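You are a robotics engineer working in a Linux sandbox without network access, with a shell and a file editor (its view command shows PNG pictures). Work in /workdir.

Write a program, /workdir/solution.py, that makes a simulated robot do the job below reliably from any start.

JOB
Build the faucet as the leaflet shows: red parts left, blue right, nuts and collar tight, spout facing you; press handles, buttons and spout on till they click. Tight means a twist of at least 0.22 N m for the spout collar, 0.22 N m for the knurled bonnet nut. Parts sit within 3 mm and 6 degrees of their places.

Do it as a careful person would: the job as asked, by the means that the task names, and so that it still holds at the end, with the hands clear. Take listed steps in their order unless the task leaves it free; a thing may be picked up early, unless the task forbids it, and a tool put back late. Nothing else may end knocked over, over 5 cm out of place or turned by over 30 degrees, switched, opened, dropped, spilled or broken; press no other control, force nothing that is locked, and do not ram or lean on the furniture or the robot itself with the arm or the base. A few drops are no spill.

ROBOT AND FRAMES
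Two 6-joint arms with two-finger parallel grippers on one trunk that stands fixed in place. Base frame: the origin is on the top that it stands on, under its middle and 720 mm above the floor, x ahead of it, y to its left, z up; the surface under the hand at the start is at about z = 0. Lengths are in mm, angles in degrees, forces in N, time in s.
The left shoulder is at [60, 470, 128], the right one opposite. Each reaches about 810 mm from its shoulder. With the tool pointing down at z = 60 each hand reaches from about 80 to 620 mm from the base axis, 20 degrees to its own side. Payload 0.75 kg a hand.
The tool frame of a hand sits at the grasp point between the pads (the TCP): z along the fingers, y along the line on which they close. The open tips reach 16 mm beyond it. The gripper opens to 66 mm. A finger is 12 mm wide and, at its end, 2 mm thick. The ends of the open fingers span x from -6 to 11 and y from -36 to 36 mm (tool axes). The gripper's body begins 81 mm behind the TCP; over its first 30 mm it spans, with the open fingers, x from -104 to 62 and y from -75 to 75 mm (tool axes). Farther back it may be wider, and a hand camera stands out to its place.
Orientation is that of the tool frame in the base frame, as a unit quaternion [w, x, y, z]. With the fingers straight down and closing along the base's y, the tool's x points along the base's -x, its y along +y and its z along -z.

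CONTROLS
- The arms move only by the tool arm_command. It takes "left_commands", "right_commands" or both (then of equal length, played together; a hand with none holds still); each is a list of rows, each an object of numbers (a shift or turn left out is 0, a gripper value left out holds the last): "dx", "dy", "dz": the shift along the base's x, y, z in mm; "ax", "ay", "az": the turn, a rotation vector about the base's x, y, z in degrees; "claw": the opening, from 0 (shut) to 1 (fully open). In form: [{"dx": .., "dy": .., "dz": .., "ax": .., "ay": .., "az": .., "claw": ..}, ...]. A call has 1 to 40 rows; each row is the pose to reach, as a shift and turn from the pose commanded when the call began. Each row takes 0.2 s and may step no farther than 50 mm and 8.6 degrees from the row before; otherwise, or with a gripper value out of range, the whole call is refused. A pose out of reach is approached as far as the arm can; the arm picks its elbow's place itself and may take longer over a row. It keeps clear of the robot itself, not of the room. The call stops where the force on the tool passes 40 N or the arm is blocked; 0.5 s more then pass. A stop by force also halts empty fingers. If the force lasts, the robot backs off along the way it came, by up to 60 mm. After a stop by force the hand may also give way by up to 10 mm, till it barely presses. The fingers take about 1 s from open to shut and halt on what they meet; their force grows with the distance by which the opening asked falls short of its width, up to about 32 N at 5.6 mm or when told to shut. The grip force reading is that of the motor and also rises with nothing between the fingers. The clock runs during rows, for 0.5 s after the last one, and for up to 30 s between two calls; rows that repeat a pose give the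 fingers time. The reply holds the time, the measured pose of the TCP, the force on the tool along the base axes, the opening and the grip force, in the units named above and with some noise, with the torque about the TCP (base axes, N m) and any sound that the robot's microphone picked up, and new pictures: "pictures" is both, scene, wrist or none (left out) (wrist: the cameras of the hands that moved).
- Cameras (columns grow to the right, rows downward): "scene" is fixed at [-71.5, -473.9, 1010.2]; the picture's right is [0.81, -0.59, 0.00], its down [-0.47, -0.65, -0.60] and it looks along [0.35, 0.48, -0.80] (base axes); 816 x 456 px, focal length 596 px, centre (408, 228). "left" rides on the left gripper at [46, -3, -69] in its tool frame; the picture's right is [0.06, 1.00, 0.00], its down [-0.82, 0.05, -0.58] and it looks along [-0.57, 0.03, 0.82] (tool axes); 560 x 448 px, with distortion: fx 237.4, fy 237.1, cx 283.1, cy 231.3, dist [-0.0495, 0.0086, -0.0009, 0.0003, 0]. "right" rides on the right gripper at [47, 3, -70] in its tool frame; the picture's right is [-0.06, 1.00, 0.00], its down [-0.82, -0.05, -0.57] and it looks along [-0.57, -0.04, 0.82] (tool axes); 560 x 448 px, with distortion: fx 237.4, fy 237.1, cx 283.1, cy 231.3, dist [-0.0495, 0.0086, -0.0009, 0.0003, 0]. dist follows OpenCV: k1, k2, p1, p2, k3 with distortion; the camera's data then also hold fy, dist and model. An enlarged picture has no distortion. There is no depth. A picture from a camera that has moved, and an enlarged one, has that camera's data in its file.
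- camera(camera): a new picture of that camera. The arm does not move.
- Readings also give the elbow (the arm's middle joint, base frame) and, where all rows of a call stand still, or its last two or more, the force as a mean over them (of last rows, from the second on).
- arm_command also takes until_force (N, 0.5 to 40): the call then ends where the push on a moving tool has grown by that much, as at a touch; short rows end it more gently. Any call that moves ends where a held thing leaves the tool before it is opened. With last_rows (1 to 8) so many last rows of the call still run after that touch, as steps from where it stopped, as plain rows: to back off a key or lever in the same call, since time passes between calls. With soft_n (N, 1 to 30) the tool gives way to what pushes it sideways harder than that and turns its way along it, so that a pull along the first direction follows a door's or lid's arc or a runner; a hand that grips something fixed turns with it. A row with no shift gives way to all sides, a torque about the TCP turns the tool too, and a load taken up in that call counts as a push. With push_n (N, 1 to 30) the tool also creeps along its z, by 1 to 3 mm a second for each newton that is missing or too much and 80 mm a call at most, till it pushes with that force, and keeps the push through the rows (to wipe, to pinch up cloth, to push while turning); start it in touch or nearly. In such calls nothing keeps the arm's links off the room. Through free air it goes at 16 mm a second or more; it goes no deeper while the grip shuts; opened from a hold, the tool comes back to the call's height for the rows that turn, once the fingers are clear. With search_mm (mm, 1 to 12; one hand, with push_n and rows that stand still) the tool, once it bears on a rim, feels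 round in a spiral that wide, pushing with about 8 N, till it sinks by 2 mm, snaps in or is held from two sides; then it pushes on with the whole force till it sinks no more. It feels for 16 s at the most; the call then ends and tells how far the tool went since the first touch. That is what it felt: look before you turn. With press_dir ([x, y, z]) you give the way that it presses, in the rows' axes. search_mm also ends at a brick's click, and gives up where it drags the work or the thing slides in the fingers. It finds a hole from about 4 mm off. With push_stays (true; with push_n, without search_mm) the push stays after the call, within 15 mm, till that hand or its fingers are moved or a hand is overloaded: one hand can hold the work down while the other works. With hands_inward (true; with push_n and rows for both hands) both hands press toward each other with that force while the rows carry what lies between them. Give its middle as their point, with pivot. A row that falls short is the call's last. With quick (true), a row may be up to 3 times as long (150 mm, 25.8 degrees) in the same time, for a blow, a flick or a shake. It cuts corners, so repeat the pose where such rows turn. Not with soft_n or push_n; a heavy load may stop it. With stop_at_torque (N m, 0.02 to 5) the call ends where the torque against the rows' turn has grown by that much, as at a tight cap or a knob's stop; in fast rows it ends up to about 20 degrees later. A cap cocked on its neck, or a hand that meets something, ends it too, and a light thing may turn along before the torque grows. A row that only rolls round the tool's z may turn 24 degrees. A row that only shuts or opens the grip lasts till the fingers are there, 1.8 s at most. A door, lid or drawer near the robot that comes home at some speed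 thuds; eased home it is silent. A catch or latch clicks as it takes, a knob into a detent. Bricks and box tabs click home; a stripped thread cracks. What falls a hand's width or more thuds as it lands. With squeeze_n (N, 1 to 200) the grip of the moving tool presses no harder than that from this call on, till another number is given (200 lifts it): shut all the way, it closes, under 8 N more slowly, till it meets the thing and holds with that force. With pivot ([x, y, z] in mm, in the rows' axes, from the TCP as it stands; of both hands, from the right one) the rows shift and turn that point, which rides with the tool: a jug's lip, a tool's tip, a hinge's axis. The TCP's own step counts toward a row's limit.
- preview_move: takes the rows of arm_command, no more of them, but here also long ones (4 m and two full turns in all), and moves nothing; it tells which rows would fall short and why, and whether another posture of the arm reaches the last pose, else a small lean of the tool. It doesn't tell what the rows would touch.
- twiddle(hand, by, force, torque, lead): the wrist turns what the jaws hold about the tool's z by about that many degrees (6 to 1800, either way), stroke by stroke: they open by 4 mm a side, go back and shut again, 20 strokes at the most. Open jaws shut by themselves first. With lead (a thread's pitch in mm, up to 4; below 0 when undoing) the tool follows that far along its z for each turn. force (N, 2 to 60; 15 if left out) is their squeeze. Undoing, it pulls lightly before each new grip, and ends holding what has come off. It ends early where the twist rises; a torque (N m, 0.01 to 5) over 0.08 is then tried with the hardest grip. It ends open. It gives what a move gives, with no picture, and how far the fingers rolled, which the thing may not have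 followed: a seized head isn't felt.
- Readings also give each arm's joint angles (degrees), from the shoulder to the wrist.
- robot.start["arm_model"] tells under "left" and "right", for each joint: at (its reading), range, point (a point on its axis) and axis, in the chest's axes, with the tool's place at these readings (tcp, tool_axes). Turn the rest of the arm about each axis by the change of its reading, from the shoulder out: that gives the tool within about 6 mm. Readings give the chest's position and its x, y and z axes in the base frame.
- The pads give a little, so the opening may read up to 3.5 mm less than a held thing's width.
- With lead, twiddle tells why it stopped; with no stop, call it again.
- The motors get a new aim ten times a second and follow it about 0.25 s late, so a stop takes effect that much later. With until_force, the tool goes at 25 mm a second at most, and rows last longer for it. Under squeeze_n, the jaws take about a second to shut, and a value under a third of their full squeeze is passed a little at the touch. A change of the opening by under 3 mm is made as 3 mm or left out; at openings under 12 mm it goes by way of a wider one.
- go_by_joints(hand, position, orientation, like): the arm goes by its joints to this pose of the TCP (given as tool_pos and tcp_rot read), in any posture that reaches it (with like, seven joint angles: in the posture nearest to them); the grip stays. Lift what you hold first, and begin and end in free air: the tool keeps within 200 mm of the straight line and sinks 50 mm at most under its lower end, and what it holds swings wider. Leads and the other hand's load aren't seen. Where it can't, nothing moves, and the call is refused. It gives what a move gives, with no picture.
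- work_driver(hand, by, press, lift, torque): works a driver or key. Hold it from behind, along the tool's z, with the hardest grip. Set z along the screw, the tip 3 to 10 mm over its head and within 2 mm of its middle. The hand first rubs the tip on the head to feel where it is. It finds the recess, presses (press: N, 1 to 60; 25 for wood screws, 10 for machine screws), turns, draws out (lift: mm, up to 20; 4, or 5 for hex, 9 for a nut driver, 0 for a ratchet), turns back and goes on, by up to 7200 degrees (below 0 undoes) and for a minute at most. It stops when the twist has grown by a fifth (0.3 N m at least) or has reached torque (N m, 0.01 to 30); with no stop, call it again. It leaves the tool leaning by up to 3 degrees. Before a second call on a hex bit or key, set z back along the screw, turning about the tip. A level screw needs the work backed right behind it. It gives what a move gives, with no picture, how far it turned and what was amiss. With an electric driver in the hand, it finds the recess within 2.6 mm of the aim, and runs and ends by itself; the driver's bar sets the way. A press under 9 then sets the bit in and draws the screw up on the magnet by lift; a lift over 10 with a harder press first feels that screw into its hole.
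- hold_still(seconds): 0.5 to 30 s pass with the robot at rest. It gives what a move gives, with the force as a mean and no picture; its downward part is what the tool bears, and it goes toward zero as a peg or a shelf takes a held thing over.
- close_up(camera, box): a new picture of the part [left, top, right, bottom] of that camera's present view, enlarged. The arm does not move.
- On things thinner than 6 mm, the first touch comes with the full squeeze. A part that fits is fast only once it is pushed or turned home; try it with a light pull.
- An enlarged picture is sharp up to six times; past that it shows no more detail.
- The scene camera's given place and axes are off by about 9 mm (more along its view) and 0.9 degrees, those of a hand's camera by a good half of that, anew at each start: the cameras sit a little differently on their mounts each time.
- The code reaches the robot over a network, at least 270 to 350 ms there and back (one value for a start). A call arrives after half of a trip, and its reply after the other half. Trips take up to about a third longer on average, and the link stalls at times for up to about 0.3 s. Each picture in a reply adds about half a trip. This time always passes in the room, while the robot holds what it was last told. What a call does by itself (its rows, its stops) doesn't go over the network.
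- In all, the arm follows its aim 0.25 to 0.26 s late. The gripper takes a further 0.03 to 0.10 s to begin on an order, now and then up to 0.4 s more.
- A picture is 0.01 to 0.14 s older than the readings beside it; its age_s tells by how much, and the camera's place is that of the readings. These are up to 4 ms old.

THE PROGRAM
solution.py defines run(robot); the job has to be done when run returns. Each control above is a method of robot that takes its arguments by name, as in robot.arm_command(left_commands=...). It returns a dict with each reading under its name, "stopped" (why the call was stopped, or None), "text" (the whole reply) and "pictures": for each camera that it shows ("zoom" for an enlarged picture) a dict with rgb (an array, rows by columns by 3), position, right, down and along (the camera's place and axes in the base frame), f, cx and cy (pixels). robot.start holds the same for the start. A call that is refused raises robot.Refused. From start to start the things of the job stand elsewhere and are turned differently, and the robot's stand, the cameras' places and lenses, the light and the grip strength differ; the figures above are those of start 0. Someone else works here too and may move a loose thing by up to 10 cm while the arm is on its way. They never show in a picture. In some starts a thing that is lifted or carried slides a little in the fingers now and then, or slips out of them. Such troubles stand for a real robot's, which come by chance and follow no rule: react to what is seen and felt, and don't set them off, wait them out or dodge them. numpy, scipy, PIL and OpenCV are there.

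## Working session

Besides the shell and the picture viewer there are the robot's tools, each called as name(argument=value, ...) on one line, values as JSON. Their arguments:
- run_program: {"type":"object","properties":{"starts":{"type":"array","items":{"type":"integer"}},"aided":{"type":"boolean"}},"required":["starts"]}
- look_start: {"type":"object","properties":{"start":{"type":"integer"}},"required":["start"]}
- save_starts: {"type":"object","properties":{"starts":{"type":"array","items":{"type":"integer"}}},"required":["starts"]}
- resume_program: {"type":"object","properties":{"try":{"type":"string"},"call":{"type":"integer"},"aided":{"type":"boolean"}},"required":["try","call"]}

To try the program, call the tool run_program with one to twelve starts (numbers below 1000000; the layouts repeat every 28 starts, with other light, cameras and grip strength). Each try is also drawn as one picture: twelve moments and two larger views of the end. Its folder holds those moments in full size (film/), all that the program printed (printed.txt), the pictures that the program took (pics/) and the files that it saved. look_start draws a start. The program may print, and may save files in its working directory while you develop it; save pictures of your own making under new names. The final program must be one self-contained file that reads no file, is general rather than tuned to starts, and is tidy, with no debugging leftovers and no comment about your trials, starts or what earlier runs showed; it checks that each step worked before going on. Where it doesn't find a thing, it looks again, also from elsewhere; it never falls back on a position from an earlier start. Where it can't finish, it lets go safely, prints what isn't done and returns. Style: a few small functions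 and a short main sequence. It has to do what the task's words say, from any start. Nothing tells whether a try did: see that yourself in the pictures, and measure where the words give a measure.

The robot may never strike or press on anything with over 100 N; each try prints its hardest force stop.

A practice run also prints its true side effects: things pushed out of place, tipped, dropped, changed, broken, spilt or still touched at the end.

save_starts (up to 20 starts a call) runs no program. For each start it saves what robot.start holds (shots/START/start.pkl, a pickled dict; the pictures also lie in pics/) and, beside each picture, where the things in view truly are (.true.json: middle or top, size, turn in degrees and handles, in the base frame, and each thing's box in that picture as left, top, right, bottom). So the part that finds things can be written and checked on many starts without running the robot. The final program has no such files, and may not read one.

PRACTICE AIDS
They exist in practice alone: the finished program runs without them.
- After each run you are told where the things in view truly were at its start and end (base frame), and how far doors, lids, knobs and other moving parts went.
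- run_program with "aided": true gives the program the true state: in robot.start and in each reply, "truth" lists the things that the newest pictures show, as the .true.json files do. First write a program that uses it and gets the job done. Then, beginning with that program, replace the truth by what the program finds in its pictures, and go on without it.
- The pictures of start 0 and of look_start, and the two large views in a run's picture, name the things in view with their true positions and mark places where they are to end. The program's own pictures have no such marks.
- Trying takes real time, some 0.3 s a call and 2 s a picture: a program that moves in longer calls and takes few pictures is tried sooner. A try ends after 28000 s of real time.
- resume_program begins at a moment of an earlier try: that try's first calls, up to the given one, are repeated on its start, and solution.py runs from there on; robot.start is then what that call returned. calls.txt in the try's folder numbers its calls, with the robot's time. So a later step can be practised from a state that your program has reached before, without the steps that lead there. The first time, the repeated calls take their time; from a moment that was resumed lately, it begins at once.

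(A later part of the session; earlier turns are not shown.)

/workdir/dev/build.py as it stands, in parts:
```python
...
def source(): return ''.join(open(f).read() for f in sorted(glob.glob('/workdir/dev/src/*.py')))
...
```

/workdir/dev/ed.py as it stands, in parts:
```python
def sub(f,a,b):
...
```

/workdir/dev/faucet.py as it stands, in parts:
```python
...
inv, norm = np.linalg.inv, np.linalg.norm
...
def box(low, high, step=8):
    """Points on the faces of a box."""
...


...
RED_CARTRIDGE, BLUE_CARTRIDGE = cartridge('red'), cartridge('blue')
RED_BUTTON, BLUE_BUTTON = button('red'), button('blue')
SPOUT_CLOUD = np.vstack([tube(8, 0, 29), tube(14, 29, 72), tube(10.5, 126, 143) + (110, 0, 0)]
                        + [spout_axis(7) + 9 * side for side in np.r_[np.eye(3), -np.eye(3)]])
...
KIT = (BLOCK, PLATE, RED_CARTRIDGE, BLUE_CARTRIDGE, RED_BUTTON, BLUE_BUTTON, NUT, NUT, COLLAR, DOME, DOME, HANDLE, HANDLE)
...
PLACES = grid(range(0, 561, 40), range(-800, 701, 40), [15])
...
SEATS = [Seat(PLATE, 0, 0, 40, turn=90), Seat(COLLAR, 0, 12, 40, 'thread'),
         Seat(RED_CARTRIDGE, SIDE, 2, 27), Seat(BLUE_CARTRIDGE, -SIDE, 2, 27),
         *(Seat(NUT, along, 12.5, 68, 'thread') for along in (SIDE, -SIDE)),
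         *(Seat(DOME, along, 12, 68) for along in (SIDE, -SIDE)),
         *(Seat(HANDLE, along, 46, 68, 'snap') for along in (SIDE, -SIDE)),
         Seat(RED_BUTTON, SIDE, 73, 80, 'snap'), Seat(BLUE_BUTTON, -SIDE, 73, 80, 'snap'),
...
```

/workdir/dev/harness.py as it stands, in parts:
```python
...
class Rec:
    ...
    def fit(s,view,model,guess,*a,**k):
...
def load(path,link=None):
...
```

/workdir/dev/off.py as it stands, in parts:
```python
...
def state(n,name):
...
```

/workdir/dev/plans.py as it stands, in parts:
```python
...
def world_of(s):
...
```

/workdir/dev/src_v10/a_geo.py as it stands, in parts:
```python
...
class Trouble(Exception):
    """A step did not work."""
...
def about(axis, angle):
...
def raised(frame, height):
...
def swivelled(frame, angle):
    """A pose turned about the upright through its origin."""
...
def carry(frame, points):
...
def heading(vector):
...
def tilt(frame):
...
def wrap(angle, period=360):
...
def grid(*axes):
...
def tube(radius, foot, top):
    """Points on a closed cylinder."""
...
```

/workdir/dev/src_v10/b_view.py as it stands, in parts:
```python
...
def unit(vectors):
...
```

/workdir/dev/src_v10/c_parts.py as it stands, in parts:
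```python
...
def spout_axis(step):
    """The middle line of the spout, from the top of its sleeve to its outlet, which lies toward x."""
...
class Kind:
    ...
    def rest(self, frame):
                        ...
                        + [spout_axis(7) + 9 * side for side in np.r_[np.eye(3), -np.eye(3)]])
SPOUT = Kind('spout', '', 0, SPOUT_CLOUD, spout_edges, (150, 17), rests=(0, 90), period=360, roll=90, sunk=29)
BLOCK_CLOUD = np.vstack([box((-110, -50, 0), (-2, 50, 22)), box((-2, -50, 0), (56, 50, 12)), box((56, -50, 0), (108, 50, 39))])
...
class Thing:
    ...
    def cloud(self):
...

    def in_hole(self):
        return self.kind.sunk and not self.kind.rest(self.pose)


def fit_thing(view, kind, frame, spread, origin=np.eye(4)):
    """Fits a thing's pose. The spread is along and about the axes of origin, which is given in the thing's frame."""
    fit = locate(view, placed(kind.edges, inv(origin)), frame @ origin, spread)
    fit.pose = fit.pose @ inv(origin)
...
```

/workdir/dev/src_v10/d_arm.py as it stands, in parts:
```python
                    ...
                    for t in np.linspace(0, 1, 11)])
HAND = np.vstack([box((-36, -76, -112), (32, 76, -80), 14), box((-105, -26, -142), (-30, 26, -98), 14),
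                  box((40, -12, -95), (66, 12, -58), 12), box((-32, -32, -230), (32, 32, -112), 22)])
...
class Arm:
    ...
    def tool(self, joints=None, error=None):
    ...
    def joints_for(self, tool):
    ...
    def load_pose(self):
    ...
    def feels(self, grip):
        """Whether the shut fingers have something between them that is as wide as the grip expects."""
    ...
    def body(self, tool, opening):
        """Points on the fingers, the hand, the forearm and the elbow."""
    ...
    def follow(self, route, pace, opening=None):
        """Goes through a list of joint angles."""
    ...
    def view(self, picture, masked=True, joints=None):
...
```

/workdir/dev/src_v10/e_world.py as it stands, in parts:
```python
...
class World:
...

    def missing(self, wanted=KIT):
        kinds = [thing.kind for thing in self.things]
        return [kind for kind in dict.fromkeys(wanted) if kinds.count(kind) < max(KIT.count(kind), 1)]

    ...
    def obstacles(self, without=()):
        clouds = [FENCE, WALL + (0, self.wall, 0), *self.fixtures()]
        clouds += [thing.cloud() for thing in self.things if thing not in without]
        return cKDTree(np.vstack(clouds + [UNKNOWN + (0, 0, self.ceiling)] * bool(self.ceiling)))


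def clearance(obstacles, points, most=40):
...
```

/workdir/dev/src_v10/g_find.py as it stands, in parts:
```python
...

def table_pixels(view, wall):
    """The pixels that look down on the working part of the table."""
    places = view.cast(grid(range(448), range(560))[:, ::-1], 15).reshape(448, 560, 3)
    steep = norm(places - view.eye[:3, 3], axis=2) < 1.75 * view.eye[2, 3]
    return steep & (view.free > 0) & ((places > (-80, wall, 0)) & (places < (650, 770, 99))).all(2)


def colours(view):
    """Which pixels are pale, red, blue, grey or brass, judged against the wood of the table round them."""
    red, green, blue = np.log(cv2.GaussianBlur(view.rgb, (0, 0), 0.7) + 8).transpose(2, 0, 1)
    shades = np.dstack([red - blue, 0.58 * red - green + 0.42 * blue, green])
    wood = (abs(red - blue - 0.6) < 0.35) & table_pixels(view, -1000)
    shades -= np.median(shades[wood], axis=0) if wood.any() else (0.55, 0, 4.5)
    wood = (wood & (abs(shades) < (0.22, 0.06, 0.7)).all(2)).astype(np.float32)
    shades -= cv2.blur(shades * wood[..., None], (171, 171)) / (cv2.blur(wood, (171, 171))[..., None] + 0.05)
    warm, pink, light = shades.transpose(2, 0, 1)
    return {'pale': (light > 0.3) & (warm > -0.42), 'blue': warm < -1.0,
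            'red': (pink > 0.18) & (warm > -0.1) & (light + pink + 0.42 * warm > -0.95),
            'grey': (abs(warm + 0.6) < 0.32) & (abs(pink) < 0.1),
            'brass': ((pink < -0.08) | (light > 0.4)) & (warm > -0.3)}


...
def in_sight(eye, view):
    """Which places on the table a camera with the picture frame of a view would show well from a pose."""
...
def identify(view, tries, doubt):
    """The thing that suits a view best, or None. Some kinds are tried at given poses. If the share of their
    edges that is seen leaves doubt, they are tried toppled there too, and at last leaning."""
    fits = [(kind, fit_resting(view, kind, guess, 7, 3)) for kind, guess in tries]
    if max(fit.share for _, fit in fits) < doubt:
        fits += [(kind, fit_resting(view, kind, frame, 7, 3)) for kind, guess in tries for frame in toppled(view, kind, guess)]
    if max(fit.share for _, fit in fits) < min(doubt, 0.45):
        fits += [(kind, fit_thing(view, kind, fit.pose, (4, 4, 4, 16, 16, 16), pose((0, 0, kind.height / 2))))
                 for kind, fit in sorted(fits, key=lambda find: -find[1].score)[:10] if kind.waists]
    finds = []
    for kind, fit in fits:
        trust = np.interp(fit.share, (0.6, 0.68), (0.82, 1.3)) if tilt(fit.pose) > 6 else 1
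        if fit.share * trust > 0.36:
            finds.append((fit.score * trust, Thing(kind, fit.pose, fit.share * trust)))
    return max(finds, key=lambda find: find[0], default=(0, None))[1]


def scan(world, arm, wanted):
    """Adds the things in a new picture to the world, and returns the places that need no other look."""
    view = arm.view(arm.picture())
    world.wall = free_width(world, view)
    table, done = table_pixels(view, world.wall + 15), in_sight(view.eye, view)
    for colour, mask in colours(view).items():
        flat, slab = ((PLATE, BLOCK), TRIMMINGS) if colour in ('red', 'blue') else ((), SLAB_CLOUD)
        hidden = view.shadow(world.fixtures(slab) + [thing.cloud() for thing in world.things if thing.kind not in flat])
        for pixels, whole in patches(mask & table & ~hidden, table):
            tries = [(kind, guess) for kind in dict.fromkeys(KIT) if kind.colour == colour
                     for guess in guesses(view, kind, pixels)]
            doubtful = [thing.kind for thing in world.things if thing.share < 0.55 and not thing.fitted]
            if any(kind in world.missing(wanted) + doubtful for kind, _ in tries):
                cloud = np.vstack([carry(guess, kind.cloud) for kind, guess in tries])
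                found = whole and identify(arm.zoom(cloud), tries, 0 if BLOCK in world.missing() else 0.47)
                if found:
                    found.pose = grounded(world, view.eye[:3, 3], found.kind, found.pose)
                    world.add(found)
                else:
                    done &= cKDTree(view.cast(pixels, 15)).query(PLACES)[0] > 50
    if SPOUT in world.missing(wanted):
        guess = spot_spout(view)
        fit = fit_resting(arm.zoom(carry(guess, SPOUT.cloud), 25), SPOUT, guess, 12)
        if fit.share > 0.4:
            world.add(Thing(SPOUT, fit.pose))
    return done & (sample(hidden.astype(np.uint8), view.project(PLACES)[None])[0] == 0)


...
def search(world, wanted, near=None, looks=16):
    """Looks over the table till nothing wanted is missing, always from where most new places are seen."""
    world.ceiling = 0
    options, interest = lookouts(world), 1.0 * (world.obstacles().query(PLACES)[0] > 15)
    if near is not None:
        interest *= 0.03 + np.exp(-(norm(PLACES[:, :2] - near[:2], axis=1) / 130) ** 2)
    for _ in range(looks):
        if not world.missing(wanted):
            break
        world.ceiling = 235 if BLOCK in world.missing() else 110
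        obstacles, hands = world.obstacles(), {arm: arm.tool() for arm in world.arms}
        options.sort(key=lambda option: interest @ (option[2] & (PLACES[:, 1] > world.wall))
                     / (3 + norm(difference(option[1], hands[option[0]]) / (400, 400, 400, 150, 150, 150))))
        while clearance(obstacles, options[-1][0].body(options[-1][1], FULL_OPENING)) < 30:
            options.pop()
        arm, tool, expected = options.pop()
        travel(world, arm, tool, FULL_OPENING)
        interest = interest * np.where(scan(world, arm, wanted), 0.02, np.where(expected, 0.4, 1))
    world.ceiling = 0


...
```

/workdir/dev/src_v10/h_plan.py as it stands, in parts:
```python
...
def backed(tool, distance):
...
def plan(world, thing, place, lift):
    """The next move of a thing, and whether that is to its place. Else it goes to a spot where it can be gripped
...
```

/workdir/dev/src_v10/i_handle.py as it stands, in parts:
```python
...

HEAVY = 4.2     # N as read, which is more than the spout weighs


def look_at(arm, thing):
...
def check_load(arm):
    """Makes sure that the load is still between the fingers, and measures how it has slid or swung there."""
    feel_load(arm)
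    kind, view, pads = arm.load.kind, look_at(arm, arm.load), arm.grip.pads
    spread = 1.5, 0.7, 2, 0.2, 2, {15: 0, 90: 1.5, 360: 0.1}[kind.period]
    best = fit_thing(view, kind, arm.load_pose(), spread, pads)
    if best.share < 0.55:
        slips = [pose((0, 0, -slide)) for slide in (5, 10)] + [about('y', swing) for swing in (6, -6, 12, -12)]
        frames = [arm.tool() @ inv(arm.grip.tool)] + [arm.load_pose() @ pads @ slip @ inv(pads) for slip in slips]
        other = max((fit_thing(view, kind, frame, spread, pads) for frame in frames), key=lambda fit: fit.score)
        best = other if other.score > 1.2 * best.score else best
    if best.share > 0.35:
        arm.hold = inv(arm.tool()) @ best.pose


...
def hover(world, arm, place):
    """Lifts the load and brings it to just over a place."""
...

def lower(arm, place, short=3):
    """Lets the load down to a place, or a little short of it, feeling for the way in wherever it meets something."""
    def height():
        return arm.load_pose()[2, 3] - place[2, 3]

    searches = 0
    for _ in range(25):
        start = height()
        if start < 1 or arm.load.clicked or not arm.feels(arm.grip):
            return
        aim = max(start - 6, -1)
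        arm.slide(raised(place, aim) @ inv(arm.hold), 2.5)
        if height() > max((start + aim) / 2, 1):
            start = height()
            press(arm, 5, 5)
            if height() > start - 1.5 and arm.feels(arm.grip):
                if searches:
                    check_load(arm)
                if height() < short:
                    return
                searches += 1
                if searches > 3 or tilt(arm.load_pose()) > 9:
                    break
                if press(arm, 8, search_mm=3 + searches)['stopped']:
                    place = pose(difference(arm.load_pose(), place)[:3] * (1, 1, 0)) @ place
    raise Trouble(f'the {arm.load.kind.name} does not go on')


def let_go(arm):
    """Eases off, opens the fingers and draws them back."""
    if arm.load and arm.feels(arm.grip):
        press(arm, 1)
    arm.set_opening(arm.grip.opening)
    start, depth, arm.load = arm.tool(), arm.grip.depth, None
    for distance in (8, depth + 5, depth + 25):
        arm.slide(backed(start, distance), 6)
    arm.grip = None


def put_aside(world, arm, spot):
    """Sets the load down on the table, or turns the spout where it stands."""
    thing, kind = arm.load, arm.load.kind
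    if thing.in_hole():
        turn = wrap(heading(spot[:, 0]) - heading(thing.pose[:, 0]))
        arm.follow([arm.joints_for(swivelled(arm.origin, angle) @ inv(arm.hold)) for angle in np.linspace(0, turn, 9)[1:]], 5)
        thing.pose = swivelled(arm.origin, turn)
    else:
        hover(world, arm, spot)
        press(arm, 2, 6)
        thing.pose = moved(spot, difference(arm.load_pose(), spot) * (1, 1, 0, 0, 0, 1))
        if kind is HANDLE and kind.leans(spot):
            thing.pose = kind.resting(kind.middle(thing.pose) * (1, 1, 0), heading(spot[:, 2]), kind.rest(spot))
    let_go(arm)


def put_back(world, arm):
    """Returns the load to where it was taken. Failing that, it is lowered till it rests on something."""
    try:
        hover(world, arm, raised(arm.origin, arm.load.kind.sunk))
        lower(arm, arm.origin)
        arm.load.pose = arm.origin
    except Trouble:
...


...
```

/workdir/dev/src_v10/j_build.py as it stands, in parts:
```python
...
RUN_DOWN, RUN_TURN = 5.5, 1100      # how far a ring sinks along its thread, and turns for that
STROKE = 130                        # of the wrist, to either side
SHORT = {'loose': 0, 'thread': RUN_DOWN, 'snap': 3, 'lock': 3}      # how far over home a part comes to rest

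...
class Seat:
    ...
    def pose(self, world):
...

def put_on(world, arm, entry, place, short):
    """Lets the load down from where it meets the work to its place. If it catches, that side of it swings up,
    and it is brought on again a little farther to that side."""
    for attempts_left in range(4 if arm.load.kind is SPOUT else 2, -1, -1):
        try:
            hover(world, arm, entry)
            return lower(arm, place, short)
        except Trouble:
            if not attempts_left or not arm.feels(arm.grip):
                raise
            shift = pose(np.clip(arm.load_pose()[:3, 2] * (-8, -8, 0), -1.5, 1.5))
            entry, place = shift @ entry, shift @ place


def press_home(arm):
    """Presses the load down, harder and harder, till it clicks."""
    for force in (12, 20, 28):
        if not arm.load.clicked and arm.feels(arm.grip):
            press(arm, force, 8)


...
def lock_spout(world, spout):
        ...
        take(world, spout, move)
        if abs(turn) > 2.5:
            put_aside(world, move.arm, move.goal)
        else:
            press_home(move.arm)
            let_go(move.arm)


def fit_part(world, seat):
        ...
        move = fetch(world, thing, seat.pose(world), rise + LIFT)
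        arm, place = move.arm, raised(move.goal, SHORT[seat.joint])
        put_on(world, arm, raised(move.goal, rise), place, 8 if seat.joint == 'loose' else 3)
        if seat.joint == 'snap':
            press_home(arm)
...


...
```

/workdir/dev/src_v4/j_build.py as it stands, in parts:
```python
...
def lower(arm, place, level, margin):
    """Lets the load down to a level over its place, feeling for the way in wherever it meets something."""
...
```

```bash
cd /workdir; cat > /tmp/e1.py <<'EOF'
import sys; sys.path.insert(0,'dev')
from ed import sub
# 1. toppled finds rank lower; only the table round the slab is searched
sub('g', """        trust = np.interp(fit.share, (0.6, 0.68), (0.82, 1.3)) if tilt(fit.pose) > 6 else 1
        if fit.share * trust > 0.36:
            finds.append((fit.score * trust, Thing(kind, fit.pose, fit.share * trust)))""",
"""        trust = np.interp(fit.share, (0.6, 0.68), (0.82, 1.3)) if tilt(fit.pose) > 6 else 1
        if fit.share * trust > 0.36:
            finds.append((fit.score * trust, Thing(kind, fit.pose, fit.share * (1 if trust == 1 else 0.8))))""")
sub('g', """def table_pixels(view, wall):
    \"\"\"The pixels that look down on the working part of the table.\"\"\"""", """def table_pixels(view, right=-1000, left=770):
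    \"\"\"The pixels that look down on the working part of the table.\"\"\"""")
sub('g', "((places > (-80, wall, 0)) & (places < (650, 770, 99)))", "((places > (-80, right, 0)) & (places < (650, left, 99)))")
sub('g', "table_pixels(view, -1000)", "table_pixels(view)")
sub('g', "table, done = table_pixels(view, world.wall + 15), in_sight(view.eye, view)", "table, done = table_pixels(view, *world.bounds()), in_sight(view.eye, view)")
sub('g', """        obstacles, hands = world.obstacles(), {arm: arm.tool() for arm in world.arms}
        options.sort(key=lambda option: interest @ (option[2] & (PLACES[:, 1] > world.wall))""",
"""        obstacles, hands = world.obstacles(), {arm: arm.tool() for arm in world.arms}
        options.sort(key=lambda option: interest @ (option[2] & (np.clip(PLACES[:, 1], *world.bounds()) == PLACES[:, 1]))""")
sub('e', """    def missing(self, wanted=KIT):""", """    def bounds(self):
        \"\"\"How far to the right and to the left parts are looked for.\"\"\"
        return max(self.wall + 15, self.slab[1, 3] - 700), min(770, self.slab[1, 3] + 700)

    def missing(self, wanted=KIT):""")
# 2. the standing spout is given a berth
sub('c', """SPOUT = Kind('spout',""", """SPOUT_BERTH = np.vstack([tube(18, 0, z + 12) + (x, 0, 0) for x, _, z in spout_axis(20)[4:]])
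SPOUT = Kind('spout',""")
sub('c', """    def in_hole(self):
        return self.kind.sunk and not self.kind.rest(self.pose)
""", """    def in_hole(self):
        return self.kind.sunk and not self.kind.rest(self.pose)

    def bulk(self):
        \"\"\"The room that the hands keep out of. They come from above, so that includes all under the spout's bend.\"\"\"
        return carry(self.pose, SPOUT_BERTH) if self.in_hole() else self.cloud()
""")
sub('e', "clouds += [thing.cloud() for thing in self.things if thing not in without]", "clouds += [thing.bulk() for thing in self.things if thing not in without]")
sub('d', "box((-105, -26, -142), (-30, 26, -98), 14)", "box((-105, -26, -142), (-30, 26, -88), 14)")
# 3. the spout is brought on again instead of being felt in
sub('i', "HEAVY = 4.2     # N as read, which is more than the spout weighs\n", """HEAVY = 4.2     # N as read, which is more than the spout weighs
DODGES = (0, 0), (0, 1.6), (0, -1.6), (1.6, 0), (-1.6, 0), (0, 2.8), (0, -2.8)      # along and across the closing line
""")
sub('i', """        slips = [pose((0, 0, -slide)) for slide in (5, 10)] + [about('y', swing) for swing in (6, -6, 12, -12)]
""", """        slides = (-5, -10) + (5, 10, 15, 20, 25) * (kind is SPOUT)
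        slips = [pose((0, 0, slide)) for slide in slides] + [about('y', swing) for swing in (6, -6, 12, -12)]
""")
sub('i', """def lower(arm, place, short=3):
    \"\"\"Lets the load down to a place, or a little short of it, feeling for the way in wherever it meets something.\"\"\"
    def height():
        return arm.load_pose()[2, 3] - place[2, 3]

    searches = 0
    for _ in range(25):
        start = height()
        if start < 1 or arm.load.clicked or not arm.feels(arm.grip):
            return
""", """def lower(arm, place, short):
    \"\"\"Lets the load down to a place, or a little short of it, feeling for the way in wherever it meets something.
    The spout would slide in the fingers by that, so it is only tried straight.\"\"\"
    def height():
        return arm.load_pose()[2, 3] - place[2, 3]

    searches = 0
    for _ in range(25):
        start = height()
        if start < 1 or arm.load.clicked or not arm.feels(arm.grip):
            return
""")
sub('i', "if searches > 3 or tilt(arm.load_pose()) > 9:", "if searches > 3 or tilt(arm.load_pose()) > 9 or arm.load.kind is SPOUT:")
sub('i', """def let_go(arm):""", """def put_on(world, arm, entry, place, short):
    \"\"\"Lets the load down from where it meets the work to its place. If it catches, it is brought on a little aside.\"\"\"
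    jaws = about('z', heading((place @ inv(arm.hold))[:, 1]))
    for dodge in DODGES:
        shift = pose(carry(jaws, (*dodge, 0)))
        try:
            hover(world, arm, shift @ entry)
            lower(arm, shift @ place, short)
            if arm.load.kind is SPOUT and arm.feels(arm.grip):
                check_load(arm)
                if arm.load_pose()[2, 3] > place[2, 3] + short + 2:
                    raise Trouble('the spout slides in the fingers')
            return
        except Trouble:
            if dodge is DODGES[-1] or not arm.feels(arm.grip):
                raise


def let_go(arm):""")
sub('i', """        hover(world, arm, raised(arm.origin, arm.load.kind.sunk))
        lower(arm, arm.origin)
""", """        put_on(world, arm, raised(arm.origin, arm.load.kind.sunk), arm.origin, 8)
""")
s=open('dev/src/j_build.py').read()
a=s.index('def put_on('); b=s.index('def press_home')
open('dev/src/j_build.py','w').write(s[:a]+s[b:])
sub('j', "SHORT = {'loose': 0, 'thread': RUN_DOWN, 'snap': 3, 'lock': 3}      # how far over home a part comes to rest",
"""# How far over home a part comes to rest by its joint, and how much higher it may stick.
SHORT = {'loose': (0, 8), 'thread': (RUN_DOWN, 3), 'snap': (3, 3), 'lock': (3, 12)}""")
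sub('j', """        arm, place = move.arm, raised(move.goal, SHORT[seat.joint])
        put_on(world, arm, raised(move.goal, rise), place, 8 if seat.joint == 'loose' else 3)
""", """        arm, place = move.arm, raised(move.goal, SHORT[seat.joint][0])
        put_on(world, arm, raised(move.goal, rise), place, SHORT[seat.joint][1])
""")
# 4. the spout is always trued up in the hand before it is pressed
sub('i', """def put_aside(world, arm, spot):
    \"\"\"Sets the load down on the table, or turns the spout where it stands.\"\"\"
    thing, kind = arm.load, arm.load.kind
    if thing.in_hole():
        turn = wrap(heading(spot[:, 0]) - heading(thing.pose[:, 0]))
        arm.follow([arm.joints_for(swivelled(arm.origin, angle) @ inv(arm.hold)) for angle in np.linspace(0, turn, 9)[1:]], 5)
        thing.pose = swivelled(arm.origin, turn)
""", """def swivel(arm, turn):
    \"\"\"Turns the held spout where it stands.\"\"\"
    angles = np.linspace(0, turn, int(abs(turn) / 10) + 2)[1:]
    arm.follow([arm.joints_for(swivelled(arm.origin, angle) @ inv(arm.hold)) for angle in angles], 5)
    arm.load.pose = swivelled(arm.origin, turn)


def put_aside(world, arm, spot):
    \"\"\"Sets the load down on the table, or turns the spout to a spot's heading.\"\"\"
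    thing, kind = arm.load, arm.load.kind
    if thing.in_hole():
        swivel(arm, wrap(heading(spot[:, 0]) - heading(thing.pose[:, 0])))
""")
sub('j', """        if abs(turn) > 2.5:
            put_aside(world, move.arm, move.goal)
        else:
            press_home(move.arm)
            let_go(move.arm)
""", """        swivel(move.arm, turn)
        if abs(turn) < 4:
            press_home(move.arm)
        let_go(move.arm)
""")
EOF
python3 /tmp/e1.py && python3 dev/build.py && (dev/py dev/plans.py all $(seq 0 13) > /tmp/pa1.txt & dev/py dev/plans.py all $(seq 14 27) > /tmp/pb1.txt; wait); cat /tmp/pa1.txt /tmp/pb1.txt | cut -c1-260
```

```text
0 x285 y60 pla:L8 col:L1 car:R11/12>L0 car:R2[j54] nut:L2 nut:L6/12[j53] dom:L10/24 dom:L6/12[j50] han:L1 han:R1 but:R12/12[b129]>L1 but:R1 spo:R6/40 13s
1 x285 y-140 pla:L19/12>(120,-120,75,t0)R7 col:R10/12[j38] car:R0 car:R0 nut:L6/12[j52] nut:L9>R2 dom:L6/12[j50] dom:R3[j54] han:R1 han:R0 but:R1 but:R2[b125] spo:R2 21s
2 x235 y10 pla:L8 col:L1 car:L2[j51] car:R0 nut:L2 nut:L11/24 dom:L2 dom:R7/12 han:R8>L1 han:R0 but:R8>L1 but:R0 spo:R7>(378,-228,39,t0)R4/30 14s
3 x285 y-240 pla:R19w>(220,0,30,t0)R8 col:L7>R1 car:R0 car:R1 nut:L9>R2 nut:L9>R2 dom:R2 dom:R2 han:R0 han:R0 but:R1 but:R1 spo:R1 26s
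4 x285 y-240 pla:R14 col:L11/12>R1 car:R0 car:R1 nut:L9>R2 nut:L9>R2 dom:L9>R2 dom:R2 han:R0 han:R0 but:R1 but:R0 spo:R2 19s
5 x235 y110 pla:L8 col:L1 car:R7>L0 car:R5/12 nut:L2 nut:L5[b123] dom:L2 dom:L2 han:L5/12[j49] han:R6/12 but:R10>L2[j50] but:L2 spo:R9>(346,-180,32,t0)R7/40 13s
6 x285 y60 pla:L8 col:L3 car:R7>L0 car:R0 nut:L5/12 nut:L6/12[j53] dom:L2 dom:L7/12[j50] han:R10/12>L0 han:R1 but:R27/34>L1 but:R1 spo:R9>(403,-216,32,t0)R6/40 16s
7 x285 y60 pla:L8 col:L1 car:R7>L0 car:R0 nut:L2 nut:L6/12[j53] dom:L2 dom:L6/12[j50] han:R9[j47]>L0 han:R1 but:R28/24[j55]>L1 but:R5/12[b128] spo:R10>(405,-211,30,t0)R6/40 14s
8 x285 y-40 pla:L11/12 col:L4/12 car:R8/12[j44] car:R6/12 nut:L2 nut:L9>R2 dom:L2 dom:L9>R2 han:L10/24[j55] han:R0 but:R19/24[b118] but:R0 spo:R6>(358,-309,32,t0)R4/30 22s
9 x285 y60 pla:L19w>(120,120,105,t0)L7 col:L1 car:R7>L0 car:R1 nut:L2 nut:L9/12[j53][b129] dom:L2 dom:L6/12[j50] han:R7>L0 han:R13 but:R8>L1 but:R7/12 spo:R9>(399,-219,35,t0)R6/40 33s
10 x285 y-40 pla:L11/12 col:L4/12 car:R8/12[j42] car:R12/24 nut:L12/24[b125] nut:L9>R2 dom:L2 dom:R3 han:R7>L1 han:R0 but:R12/24 but:R4/12 spo:R6>(406,-308,31,t0)R4/30 33s
11 x235 y-190 pla:R15/12[j43] col:L8>R1 car:R0 car:R0 nut:L9>R2 nut:R8/12[j49] dom:L9>R3 dom:R6/12 han:R0 han:R0 but:R1 but:R4/12 spo:R1 29s
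12 x285 y-140 pla:L16>(140,-60,90,t0)R7 col:L7>R1 car:R7/66>(160,-280,-75,t0)R0 car:R0 nut:L7/12[j52] nut:L9>R2 dom:L6/12[j50] dom:L9>R2 han:R1 han:R0 but:R19/135>(227,-507,-108,t90)R18/102>(120,-209,-153,t90)L9/45>(120,260,-75,t0)L6/12[j47] but:R1 spo:R2 201s
13 x285 y-240 pla:R12[j43] col:L7>R1 car:R0 car:R0 nut:L9>R2 nut:L9>R2 dom:L9>R2 dom:R2 han:R4/12 but:R0 but:R1 spo:R1 16s
14 x285 y-40 pla:L20>(460,200,165,t0)L11/12 col:L4/12 car:R8/12[j44] car:R0 nut:L3[b129] nut:L9>R2 dom:L2 dom:L9>R2 han:R7>L1 han:R0 but:L4/12 but:R5/12 spo:R6>(449,-326,40,t0)R4/30 28s
15 x285 y-40 pla:L13/12 col:L4/12 car:R8/12[j44] car:R0 nut:L2 nut:L9>R2 dom:L2 dom:L9>R2 han:R7>L1 han:R10/24 but:R8>L1 but:R1 spo:R6>(396,-317,26,t0)R4/30 21s
16 x285 y-90 pla:L19/24 col:R10/24 car:R18/24[b117] car:R0 nut:L3[j54] nut:L9>R2 dom:L3[j52] dom:R2 han:R4/12 han:R7 but:R4/12 but:R0 spo:R6>(354,-363,30,t0)R4/30 19s
17 x285 y-190 pla:L18>(240,60,0,t0)R10[j47] col:L7>R1 car:R6/12[b124] car:R0 nut:L9>R2 nut:L9>R2 dom:L9>R2 dom:R2 han:R4/12 han:R0 but:R4/12 but:R4/12 spo:R2 36s
18 x285 y-240 pla:R12/12 col:L10/12>R1 car:R0 car:R0 nut:L9>R2 nut:L9>R2 dom:L9>R2 dom:R3 han:R0 but:R1 but:R12/24[b123] spo:R1 27s
19 x285 y-40 pla:L14/12 col:L4/12 car:R8/12[j44] car:R0 nut:L2 nut:L9>R2 dom:L2 dom:L9>R2 han:L6/12[j43] han:R1 but:R8>L1 but:R9/24 spo:R6>(391,-330,29,t0)R4/30 25s
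20 x235 y110 pla:L18w>(260,360,15,t0)L8 col:L1 car:R16/24>L0 car:R5/12 nut:L2 nut:L7/12[b128] dom:L1 dom:L2 han:R12/12>L0 han:R2[j49] but:R44/90>(393,-373,-45,t90)R10/45>(260,-420,15,t0)R11/12>L1 but:R5/12 spo:R12>(366,-138,33,t0)R7/40 129s
21 x285 y-40 pla:L12/12 col:L4/12 car:L0 car:R4 nut:L3[b129] nut:L20/24[b124]>R2 dom:L2 dom:R4[j51] han:R10/24 han:R0 but:R9/24 but:R9 spo:R6>(405,-311,30,t0)R4/30 28s
22 x285 y-140 pla:R13/12[j53] col:L7>R1 car:R5/12[b128] car:R0 nut:L7/12[j52] nut:L9>R2 dom:L6/12[j50] dom:L9>R2 han:R1 han:R0 but:R2 but:R12/24 spo:R2 26s
23 x285 y60 pla:L8 col:L1 car:L9/24 car:R5/12 nut:L6/12[b125] nut:L6/12[j53] dom:L2 dom:L6/12[j50] han:R8[j54]>L0 han:R1 but:L4/12 but:R17/34 spo:R9>(358,-210,31,t0)R6/40 11s
24 x285 y-90 pla:L19/24 col:L8>R1 car:R3/12 car:R4/12[b126] nut:L3[j54] nut:L9>R2 dom:L3[j52] dom:R3[j53] han:R4/12 han:R2[b126] but:R7/12 but:R0 spo:R6>(433,-350,29,t0)R4/30 17s
25 x285 y-190 pla:L20w>(160,0,-135,t0)R9 col:L11/12>R1 car:R0 car:R1 nut:L9>R2 nut:L9>R2 dom:R7/12[j48] dom:R2 han:R0 han:R0 but:R1 but:R0 spo:R2 18s
26 x285 y-40 pla:L11/12 col:L5/12 car:R8/12[j44] car:R0 nut:L2 nut:L9>R2 dom:L2 dom:L9>R2 han:L5/12[j47] han:R0 but:R12/24 but:R4/12 spo:R6>(408,-359,26,t0)R4/30 21s
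27 x285 y-240 pla:L23>(240,80,-30,t0)R16/12[j41] col:L11/12>R1 car:R1 car:R0 nut:L9>R2 nut:L9>R2 dom:R2 dom:R2 han:R0 han:R0 but:R13/24 spo:R1 29s
```

```bash
cd /workdir; cat /tmp/pb0.txt | cut -c1-260
```

```text
14 x285 y-40 pla:L20>(460,200,165,t0)L11/12 col:L4/12 car:R8/12[j44] car:R0 nut:L3[b129] nut:L9>R2 dom:L2 dom:L9>R2 han:R7>L1 han:R0 but:L4/12 but:R5/12 spo:R6>(449,-326,40,t0)R4/30 26s
15 x285 y-40 pla:L13/12 col:L4/12 car:R8/12[j44] car:R0 nut:L2 nut:L9>R2 dom:L2 dom:L9>R2 han:R7>L1 han:R4/12 but:R8>L1 but:R1 spo:R6>(396,-317,26,t0)R4/30 22s
16 x285 y-90 pla:L19/24 col:R10/24 car:R18/24[b117] car:R0 nut:L3[j54] nut:L9>R2 dom:L3[j52] dom:R2 han:R4/12 han:R1 but:R4/12 but:R0 spo:R6>(354,-363,30,t0)R4/30 20s
17 x285 y-190 pla:L18>(240,60,0,t0)R10[j47] col:L7>R1 car:R6/12[b124] car:R0 nut:L9>R2 nut:L9>R2 dom:L9>R2 dom:R2 han:R4/12 han:R0 but:R1 but:R2 spo:R2 26s
18 x285 y-240 pla:R12/12 col:L10/12>R1 car:R0 car:R0 nut:L9>R2 nut:L9>R2 dom:L9>R2 dom:R3 han:R0 but:R1 but:R12/24[b123] spo:R1 22s
19 x285 y-40 pla:L14/12 col:L4/12 car:R8/12[j44] car:R0 nut:L2 nut:L9>R2 dom:L2 dom:L9>R2 han:L6/12[j43] han:R1 but:R8>L1 but:R1 spo:R6>(391,-330,29,t0)R4/30 21s
20 x235 y110 pla:L18w>(260,360,15,t0)L8 col:L1 car:R11/12>L0 car:R2[j53] nut:L2 nut:L7/12[b128] dom:L1 dom:L2 han:R12/12>L0 han:R2[j49] but:R27/114>(233,-313,-45,t90)R6/45>(280,-440,15,t0)R11/12>L1 but:R5[j49] spo:R12>(366,-138,33,t0)R7/40 70s
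21 x285 y-40 pla:L12/12 col:L4/12 car:L0 car:R1 nut:L3[b129] nut:L20/24[b124]>R2 dom:L2 dom:R4[j51] han:R8>L1 han:R0 but:R9/24 but:R6/12 spo:R6>(405,-311,30,t0)R4/30 18s
22 x285 y-140 pla:R13/12[j53] col:L7>R1 car:R5/12[b128] car:R0 nut:L7/12[j52] nut:L9>R2 dom:L6/12[j50] dom:L9>R2 han:R1 han:R0 but:R1 but:R12/24 spo:R2 20s
23 x285 y60 pla:L8 col:L1 car:L9/24 car:R2 nut:L6/12[b125] nut:L6/12[j53] dom:L2 dom:L6/12[j50] han:R8[j54]>L0 han:R1 but:L4/12 but:R7/12 spo:R9>(358,-210,31,t0)R6/40 6s
24 x285 y-90 pla:L19/24 col:L8>R1 car:R3/12 car:R4/12[b126] nut:L3[j54] nut:L9>R2 dom:L3[j52] dom:R3[j53] han:R4/12 han:R2[b126] but:R6/12 but:R0 spo:R6>(433,-350,29,t0)R4/30 14s
25 x285 y-190 pla:L20w>(160,0,-135,t0)R9 col:L11/12>R1 car:R0 car:R1 nut:L9>R2 nut:L9>R2 dom:R7/12[j48] dom:R2 han:R0 han:R0 but:R1 but:R0 spo:R2 15s
26 x285 y-40 pla:L11/12 col:L5/12 car:R8/12[j44] car:R0 nut:L2 nut:L9>R2 dom:L2 dom:L9>R2 han:L5/12[j47] han:R0 but:R10>L1 but:R1 spo:R6>(408,-359,26,t0)R4/30 16s
27 x285 y-240 pla:L23>(240,80,-30,t0)R16/12[j41] col:L11/12>R1 car:R1 car:R0 nut:L9>R2 nut:L9>R2 dom:R2 dom:R2 han:R0 han:R0 but:R5/12 spo:R1 24s
```

```bash
cd /workdir; cat dev/off.py; cat dev/showplan.py; ls runs | tail -30
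```

```text
"""offline helpers"""
import sys,pickle,time; sys.path.insert(0,'/workdir/dev')
import numpy as np, cv2, build
build_src=build.source(); open('/workdir/dev/faucet.py','w').write(build_src)
import faucet as F
from faucet import *
from mont import mont
np.set_printoptions(precision=2,suppress=True,linewidth=190)
import glob
def rundir(n):
    a,_,b=str(n).partition(':'); return glob.glob(f'/workdir/runs/{int(a):03d}_start{b or "*"}')[0]
def metas(n): return pickle.load(open(rundir(n)+'/views.pkl','rb'))
def logs(n): return pickle.load(open(rundir(n)+'/log.pkl','rb'))
def state(n,name):
    import harness
    return harness.load(rundir(n)+f'/state_{name}.pkl')[1]
def getview(n,m,arm=None):
    p=dict(m['pic']); p['rgb']=cv2.imread(f"{rundir(n)}/v/{m['i']}.png")[...,::-1]
    tool=arm.tool(m['joints']) if arm else m['tool']
    v=View(p,tool@arm.mount() if arm else m['eye']); v.tool=tool
    for s in(1,-1): v.cover(carry(tool,(FINGER_OUTLINE+(0,m['opening']/2,0))*(1,s,1)))
    if 'dist' in p: v.free[-20:]=0
    return v
def draw(v,model,T,im=None,reach=3):
    im=v.rgb.astype(np.uint8).copy() if im is None else im; rows,px,n=v.trace(model,T); off,ok,seen=find_edges(v,rows,px,n,reach)
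    for u,k,o,g,s in zip(px,n,off,ok,seen):
        c=(0,255,0) if g and abs(o)<1 else (255,255,0) if g else (255,0,255) if s else (90,90,255)
        if abs(u).max()<2000: cv2.line(im,tuple(int(x) for x in np.round(u*16)),tuple(int(x) for x in np.round((u+2.5*k)*16)),c,1,cv2.LINE_AA,4)
    return im
from off import *
import plans
def show(w,t,seat,N=5):
    for a in w.arms: a.tried=[]
    for n in range(N):
        t0=time.time()
        try: m,direct=plan(w,t,seat.pose(w),seat.entry-seat.home+28)
        except Trouble as e: print('  FAIL',e,'%.0fs'%(time.time()-t0)); break
        T=m.source@m.grip.tool; ob=w.obstacles([t]); S=Site(ob,t.kind,m.source,28); G=Site(ob,t.kind,m.goal,28)
        print('  ',t.kind.name,m.arm.side,'cost %.1f (%.1f hid %.1f, %.1f) lean %.0f open %.0f h %.0f slant %.2f'%(m.cost,S.handiest(m.arm,m.grip)[0],S.hidden(m.arm,backed(T,m.grip.depth+25)),G.handiest(m.arm,m.grip)[0],180-tilt(m.grip.tool),m.grip.opening,m.grip.pads[2,3],T[2,1]),m.goal[:3,3].round(),'tilt %.0f'%tilt(m.goal),'%.0fs'%(time.time()-t0),flush=True)
        t.pose=m.goal
        if t.kind.rest(t.pose)!=round(tilt(t.pose),1) and not direct: t.pose=t.kind.resting(t.kind.middle(t.pose)*(1,1,0),heading(t.pose[:,2]),t.kind.rest(t.pose))
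        if direct: break
if __name__=='__main__':
  print(len(grips(SPOUT,False)))
  for r in ('42:122','42:129'):
    w=state(r,'spoutdrop'); M=metas(r); a=[m for m in M if m['tag']=='spoutlying'][2:4]
    f=fit_resting(getview(r,a[1]),SPOUT,spot_spout(getview(r,a[0])),12)
    t=[t for t in w.things if t.kind is SPOUT][0]; t.pose=f.pose; print(r); show(w,t,SEATS[-1])
  for r,s,kind,place,b,lean,seat in (('42:117','7',HANDLE,(417,-34,0),-59,61.5,8),('42:112','7',HANDLE,(431,-392,0),0,180,8)):
    w=state(r,s); t=min([t for t in w.things if t.kind is kind and not t.fitted],key=lambda t:norm(t.pose[:3,3]-place)); t.pose=kind.resting(place,b,lean); print(r); show(w,t,SEATS[seat])
042_start129
042_start130
042_start133
043_start0
044_start134
044_start135
044_start136
044_start137
044_start141
044_start143
044_start146
044_start149
044_start150
044_start151
045_start152
045_start153
045_start154
045_start155
045_start156
045_start157
045_start158
045_start159
045_start160
045_start161
045_start162
045_start163
046_start151
047_start157
048_start157
049_start157
```

```bash
cd /workdir; cat > /tmp/c1.py <<'EOF'
from off import *
import plans
def berth(r,top): F.SPOUT_BERTH=np.vstack([tube(r, 0, z + top) + (x, 0, 0) for x, _, z in spout_axis(14)[5:]])
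def path_clear(w,t,m):
    sp=[x for x in w.things if x.kind is SPOUT][0]
    fine=np.vstack([tube(14,29,72),tube(10.5,126,143)+(110,0,0)]+[spout_axis(2)+9*unit(np.array(d,float)) for d in grid((-1,0,1),(-1,0,1),(-1,0,1)) if d.any()])
    tree=cKDTree(carry(sp.pose,fine)); a=m.arm; T=m.source@m.grip.tool
    goal=backed(T,m.grip.depth); start=backed(T,m.grip.depth+24); j=a.joints_for(goal); lead=a.joints_for(start)-j
    lead[[0,3,5]]=np.where(lead[[0,3,5]]<-0.3,-1,1)*(1.3,2,1.8)
    f=lambda Ts:min(clearance(tree,a.body(x,m.grip.opening),80) for x in Ts)
    return 'down %.0f lead %.0f in %.0f'%(f([raised(start,h) for h in range(0,200,8)]),f([a.tool(j+s*lead) for s in(1,.5)]),f([backed(T,d) for d in np.linspace(0,m.grip.depth,4)]))
cases=[('157',BLUE_BUTTON,11),('157',RED_BUTTON,10)]+[(s,k,i) for s,k,i in((6,RED_BUTTON,10),(7,RED_BUTTON,10),(8,RED_BUTTON,10),(23,BLUE_BUTTON,11),(10,BLUE_CARTRIDGE,3),(20,RED_CARTRIDGE,2),(27,BLUE_BUTTON,11))]
for s,k,i in cases:
  for r,top in((0,0),(10,9),(14,10),(18,12)):
    berth(max(r,9),top)
    if r==0: F.SPOUT_BERTH=SPOUT_CLOUD
    w=state('48:157','surveyed') if s=='157' else plans.world_of(s)
    for a in w.arms: a.tried=[]
    for seat in SEATS[:i]:
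        c=[t for t in w.things if t.kind is seat.kind and not t.fitted]
        if c: t=max(c,key=lambda t:t.pose[1,3]*seat.along); t.pose=seat.pose(w); t.fitted=True
    t=[t for t in w.things if t.kind is k][0]; seat=SEATS[i]
    m,d=plan(w,t,seat.pose(w),seat.entry-seat.home+28)
    print(s,k.name,r,m.arm.side,'cost %.0f lean %.0f'%(m.cost,180-tilt(m.grip.tool)),d,path_clear(w,t,m),flush=True)
EOF
dev/py /tmp/c1.py
```

```text
157 blue button 0 right cost 4 lean 12 True down 27 lead 27 in 24
157 blue button 10 right cost 4 lean 12 True down 27 lead 27 in 24
157 blue button 14 right cost 4 lean 12 True down 27 lead 27 in 24
157 blue button 18 right cost 5 lean 12 True down 27 lead 27 in 24
157 red button 0 right cost 1 lean 0 True down 19 lead 10 in 19
157 red button 10 right cost 2 lean 0 True down 19 lead 10 in 19
157 red button 14 right cost 4 lean 12 True down 32 lead 30 in 30
157 red button 18 right cost 4 lean 12 True down 32 lead 30 in 30
6 red button 0 right cost 8 lean 0 False down 28 lead 27 in 14
6 red button 10 right cost 11 lean 0 False down 28 lead 27 in 14
6 red button 14 right cost 18 lean 0 False down 28 lead 27 in 14
6 red button 18 right cost 27 lean 34 False down 35 lead 30 in 22
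7 red button 0 right cost 21 lean 12 False down 18 lead 10 in 19
7 red button 10 right cost 21 lean 12 False down 18 lead 10 in 19
7 red button 14 right cost 26 lean 12 False down 18 lead 10 in 19
7 red button 18 right cost 28 lean 24 False down 29 lead 27 in 16
8 red button 0 right cost 13 lean 24 True down 12 lead 23 in 32
8 red button 10 right cost 14 lean 24 True down 12 lead 23 in 32
8 red button 14 right cost 19 lean 24 True down 39 lead 40 in 43
8 red button 18 right cost 19 lean 24 True down 39 lead 40 in 43
23 blue button 0 right cost 7 lean 12 True down 16 lead 15 in 14
23 blue button 10 right cost 11 lean 24 True down 21 lead 20 in 20
23 blue button 14 right cost 12 lean 24 True down 21 lead 20 in 20
23 blue button 18 right cost 17 lean 34 True down 38 lead 28 in 31
10 blue cartridge 0 right cost 3 lean 12 True down 11 lead 16 in 26
10 blue cartridge 10 right cost 9 lean 24 True down 35 lead 39 in 29
10 blue cartridge 14 right cost 10 lean 24 True down 35 lead 39 in 29
10 blue cartridge 18 right cost 13 lean 24 True down 35 lead 39 in 29
20 red cartridge 0 right cost 11 lean 12 False down 21 lead 27 in 19
20 red cartridge 10 right cost 13 lean 12 False down 22 lead 29 in 29
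20 red cartridge 14 right cost 16 lean 24 False down 45 lead 42 in 29
20 red cartridge 18 right cost 16 lean 24 False down 45 lead 42 in 29
27 blue button 0 right cost 5 lean 12 True down 17 lead 18 in 14
27 blue button 10 right cost 5 lean 12 True down 17 lead 18 in 14
27 blue button 14 right cost 10 lean 24 True down 29 lead 24 in 16
27 blue button 18 right cost 12 lean 24 True down 31 lead 26 in 19
```

```bash
cd /workdir; cat dev/pics.py; ls runs/045_start157 runs/045_start157/film; cat runs/045_start157/printed.txt | head; grep -n -i "stop" runs/045_start157/calls.txt | head; wc -l runs/045_start157/calls.txt; sed -n 1,3p runs/045_start157/calls.txt | cut -c1-300
```

```text
import sys,glob,cv2
sys.path.insert(0,'/workdir/dev')
from mont import mont
run,start=sys.argv[1].split(':'); a,b=int(sys.argv[2]),int(sys.argv[3])
fs=sorted((int(f.split('/')[-1].split('_')[0]),f) for f in glob.glob(f'/workdir/runs/{int(run):03d}_start{start}/pics/*.png'))
fs=[(n,f) for n,f in fs if a<=n<=b][:20]
mont([cv2.imread(f)[...,::-1] for n,f in fs],4,sys.argv[4] if len(sys.argv)>4 else '/workdir/out/s.jpg',[n for n,f in fs],(400,320))
runs/045_start157:
calls.txt
film
film.png
pics
printed.txt
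solution.py

runs/045_start157/film:
00_0s.png
01_92s.png
02_220s.png
03_462s.png
04_882s.png
05_1214s.png
06_1663s.png
07_2273s.png
08_3103s.png
09_3627s.png
10_4238s.png
11_4753s.png
Trying again: the right arm was stopped: stopped in row 5 (right hand): the force on the tool passed its limit at 51 N (the readings are from after the stop); the commanded pose is now the measured one.
Trying again: the spout is not where it was seen.
Trying again: the spout was not found.
Trying again: the spout was not found.
Trying again: the spout was not found.
Trying again: the spout cannot be gripped where it seems to be.
Trying again: the spout was not found.
Trying again: the spout was not found.
Trying again: the spout was not found.
Trying again: the spout was not found.
1874 runs/045_start157/calls.txt
1 1.6 s arm_command
2 2.7 s arm_command
3 7.2 s arm_command
```

```bash
cd /workdir; ls runs/045_start157/pics | wc -l; ls runs/045_start157/pics | grep png | tail -150 | tr '\n' ' '; cat runs/049_start157/printed.txt | head; dev/lg 049_start157 '' 'PLAN|PRINT|settle|STOP|stopped' 40 | cut -c1-200
```

```text
1318
230_zoom.png 232_zoom.png 236_zoom.png 291_zoom.png 292_zoom.png 296_zoom.png 301_zoom.png 304_zoom.png 320_zoom.png 322_zoom.png 323_zoom.png 327_zoom.png 332_zoom.png 335_zoom.png 355_zoom.png 359_zoom.png 360_zoom.png 364_zoom.png 369_zoom.png 371_zoom.png 385_zoom.png 386_zoom.png 390_zoom.png 395_zoom.png 397_zoom.png 417_zoom.png 419_zoom.png 426_zoom.png 490_zoom.png 491_zoom.png 495_zoom.png 500_zoom.png 502_zoom.png 516_zoom.png 517_zoom.png 521_zoom.png 526_zoom.png 528_zoom.png 548_zoom.png 550_zoom.png 554_zoom.png 615_zoom.png 616_zoom.png 621_zoom.png 625_zoom.png 630_zoom.png 632_zoom.png 650_zoom.png 651_zoom.png 656_zoom.png 660_zoom.png 665_zoom.png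 667_zoom.png 687_zoom.png 689_zoom.png 690_zoom.png 694_zoom.png 702_zoom.png 707_zoom.png 709_zoom.png 728_zoom.png 730_zoom.png 731_zoom.png 735_zoom.png 740_zoom.png 745_zoom.png 747_zoom.png 764_zoom.png 765_zoom.png 769_zoom.png 774_zoom.png 776_zoom.png 794_zoom.png 795_zoom.png 799_zoom.png 804_zoom.png 807_zoom.png 822_zoom.png 823_zoom.png 830_zoom.png 834_zoom.png 839_zoom.png 841_zoom.png 859_zoom.png 860_zoom.png 862_right.png 865_right.png 868_left.png 870_left.png 872_left.png 874_right.png 876_left.png 878_right.png 880_right.png 883_left.png 887_right.png 889_left.png 892_right.png 894_right.png 897_left.png 899_right.png 901_right.png 902_zoom.png 905_right.png 906_zoom.png 908_left.png 909_zoom.png 911_left.png 912_zoom.png 915_right.png 916_zoom.png 918_left.png 919_zoom.png 921_left.png 922_zoom.png 925_right.png 926_zoom.png 928_right.png 929_zoom.png 931_right.png 932_zoom.png 935_left.png 936_zoom.png 939_left.png 940_zoom.png 942_left.png 943_zoom.png 948_right.png 949_zoom.png 951_right.png 952_zoom.png 955_left.png 956_zoom.png 958_right.png 960_right.png 963_left.png 965_left.png 967_left.png 969_right.png 971_left.png 973_right.png 975_right.png 978_left.png 982_right.png 984_left.png 986_right.png 991_left.png 995_right.png 997_right.png 999_right.png [95] settle 6 [ 0.56 -0.74 0.44 0.34 -0.26 0.05]
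[102] settle 6 [ 0.61 0.57 -0.23 -0. -0.15 0.03]
[121] settle 6 [-0.59 0.35 0.49 -0.09 -0.07 0.05]
```

```bash
cd /workdir; python3 dev/pics.py 45:157 764 868 out/a.jpg; sed -n 815,862p runs/045_start157/calls.txt | tr '\n' ';'
```

```text
815 1874.4 s arm_command;816 1875.4 s arm_command;817 1879.6 s arm_command;818 1880.7 s arm_command;819 1887.6 s arm_command;820 1890.0 s arm_command;821 1891.1 s arm_command;822 1898.1 s arm_command;823 1899.8 s arm_command;824 1903.7 s arm_command;825 1904.7 s arm_command;826 1909.8 s arm_command;827 1910.9 s arm_command;828 1915.9 s arm_command;829 1919.1 s arm_command;830 1920.1 s arm_command;831 1923.0 s arm_command;832 1924.1 s arm_command;833 1928.1 s arm_command;834 1929.8 s arm_command;835 1930.9 s arm_command;836 1935.6 s arm_command;837 1936.7 s arm_command;838 1941.2 s arm_command;839 1942.3 s arm_command;840 1943.3 s close_up;841 1946.5 s arm_command;842 1947.7 s arm_command;843 1948.7 s close_up;844 1952.0 s arm_command;845 1953.1 s arm_command;846 1954.1 s close_up;847 1959.1 s arm_command;848 1960.1 s arm_command;849 1961.4 s close_up;850 1967.6 s arm_command;851 1971.4 s arm_command;852 1972.5 s arm_command;853 1973.7 s close_up;854 1976.8 s arm_command;855 1977.9 s arm_command;856 1979.0 s close_up;857 1982.5 s arm_command;858 1983.6 s arm_command;859 1984.8 s close_up;860 1992.2 s arm_command;861 1995.3 s arm_command;862 1996.3 s arm_command;
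```

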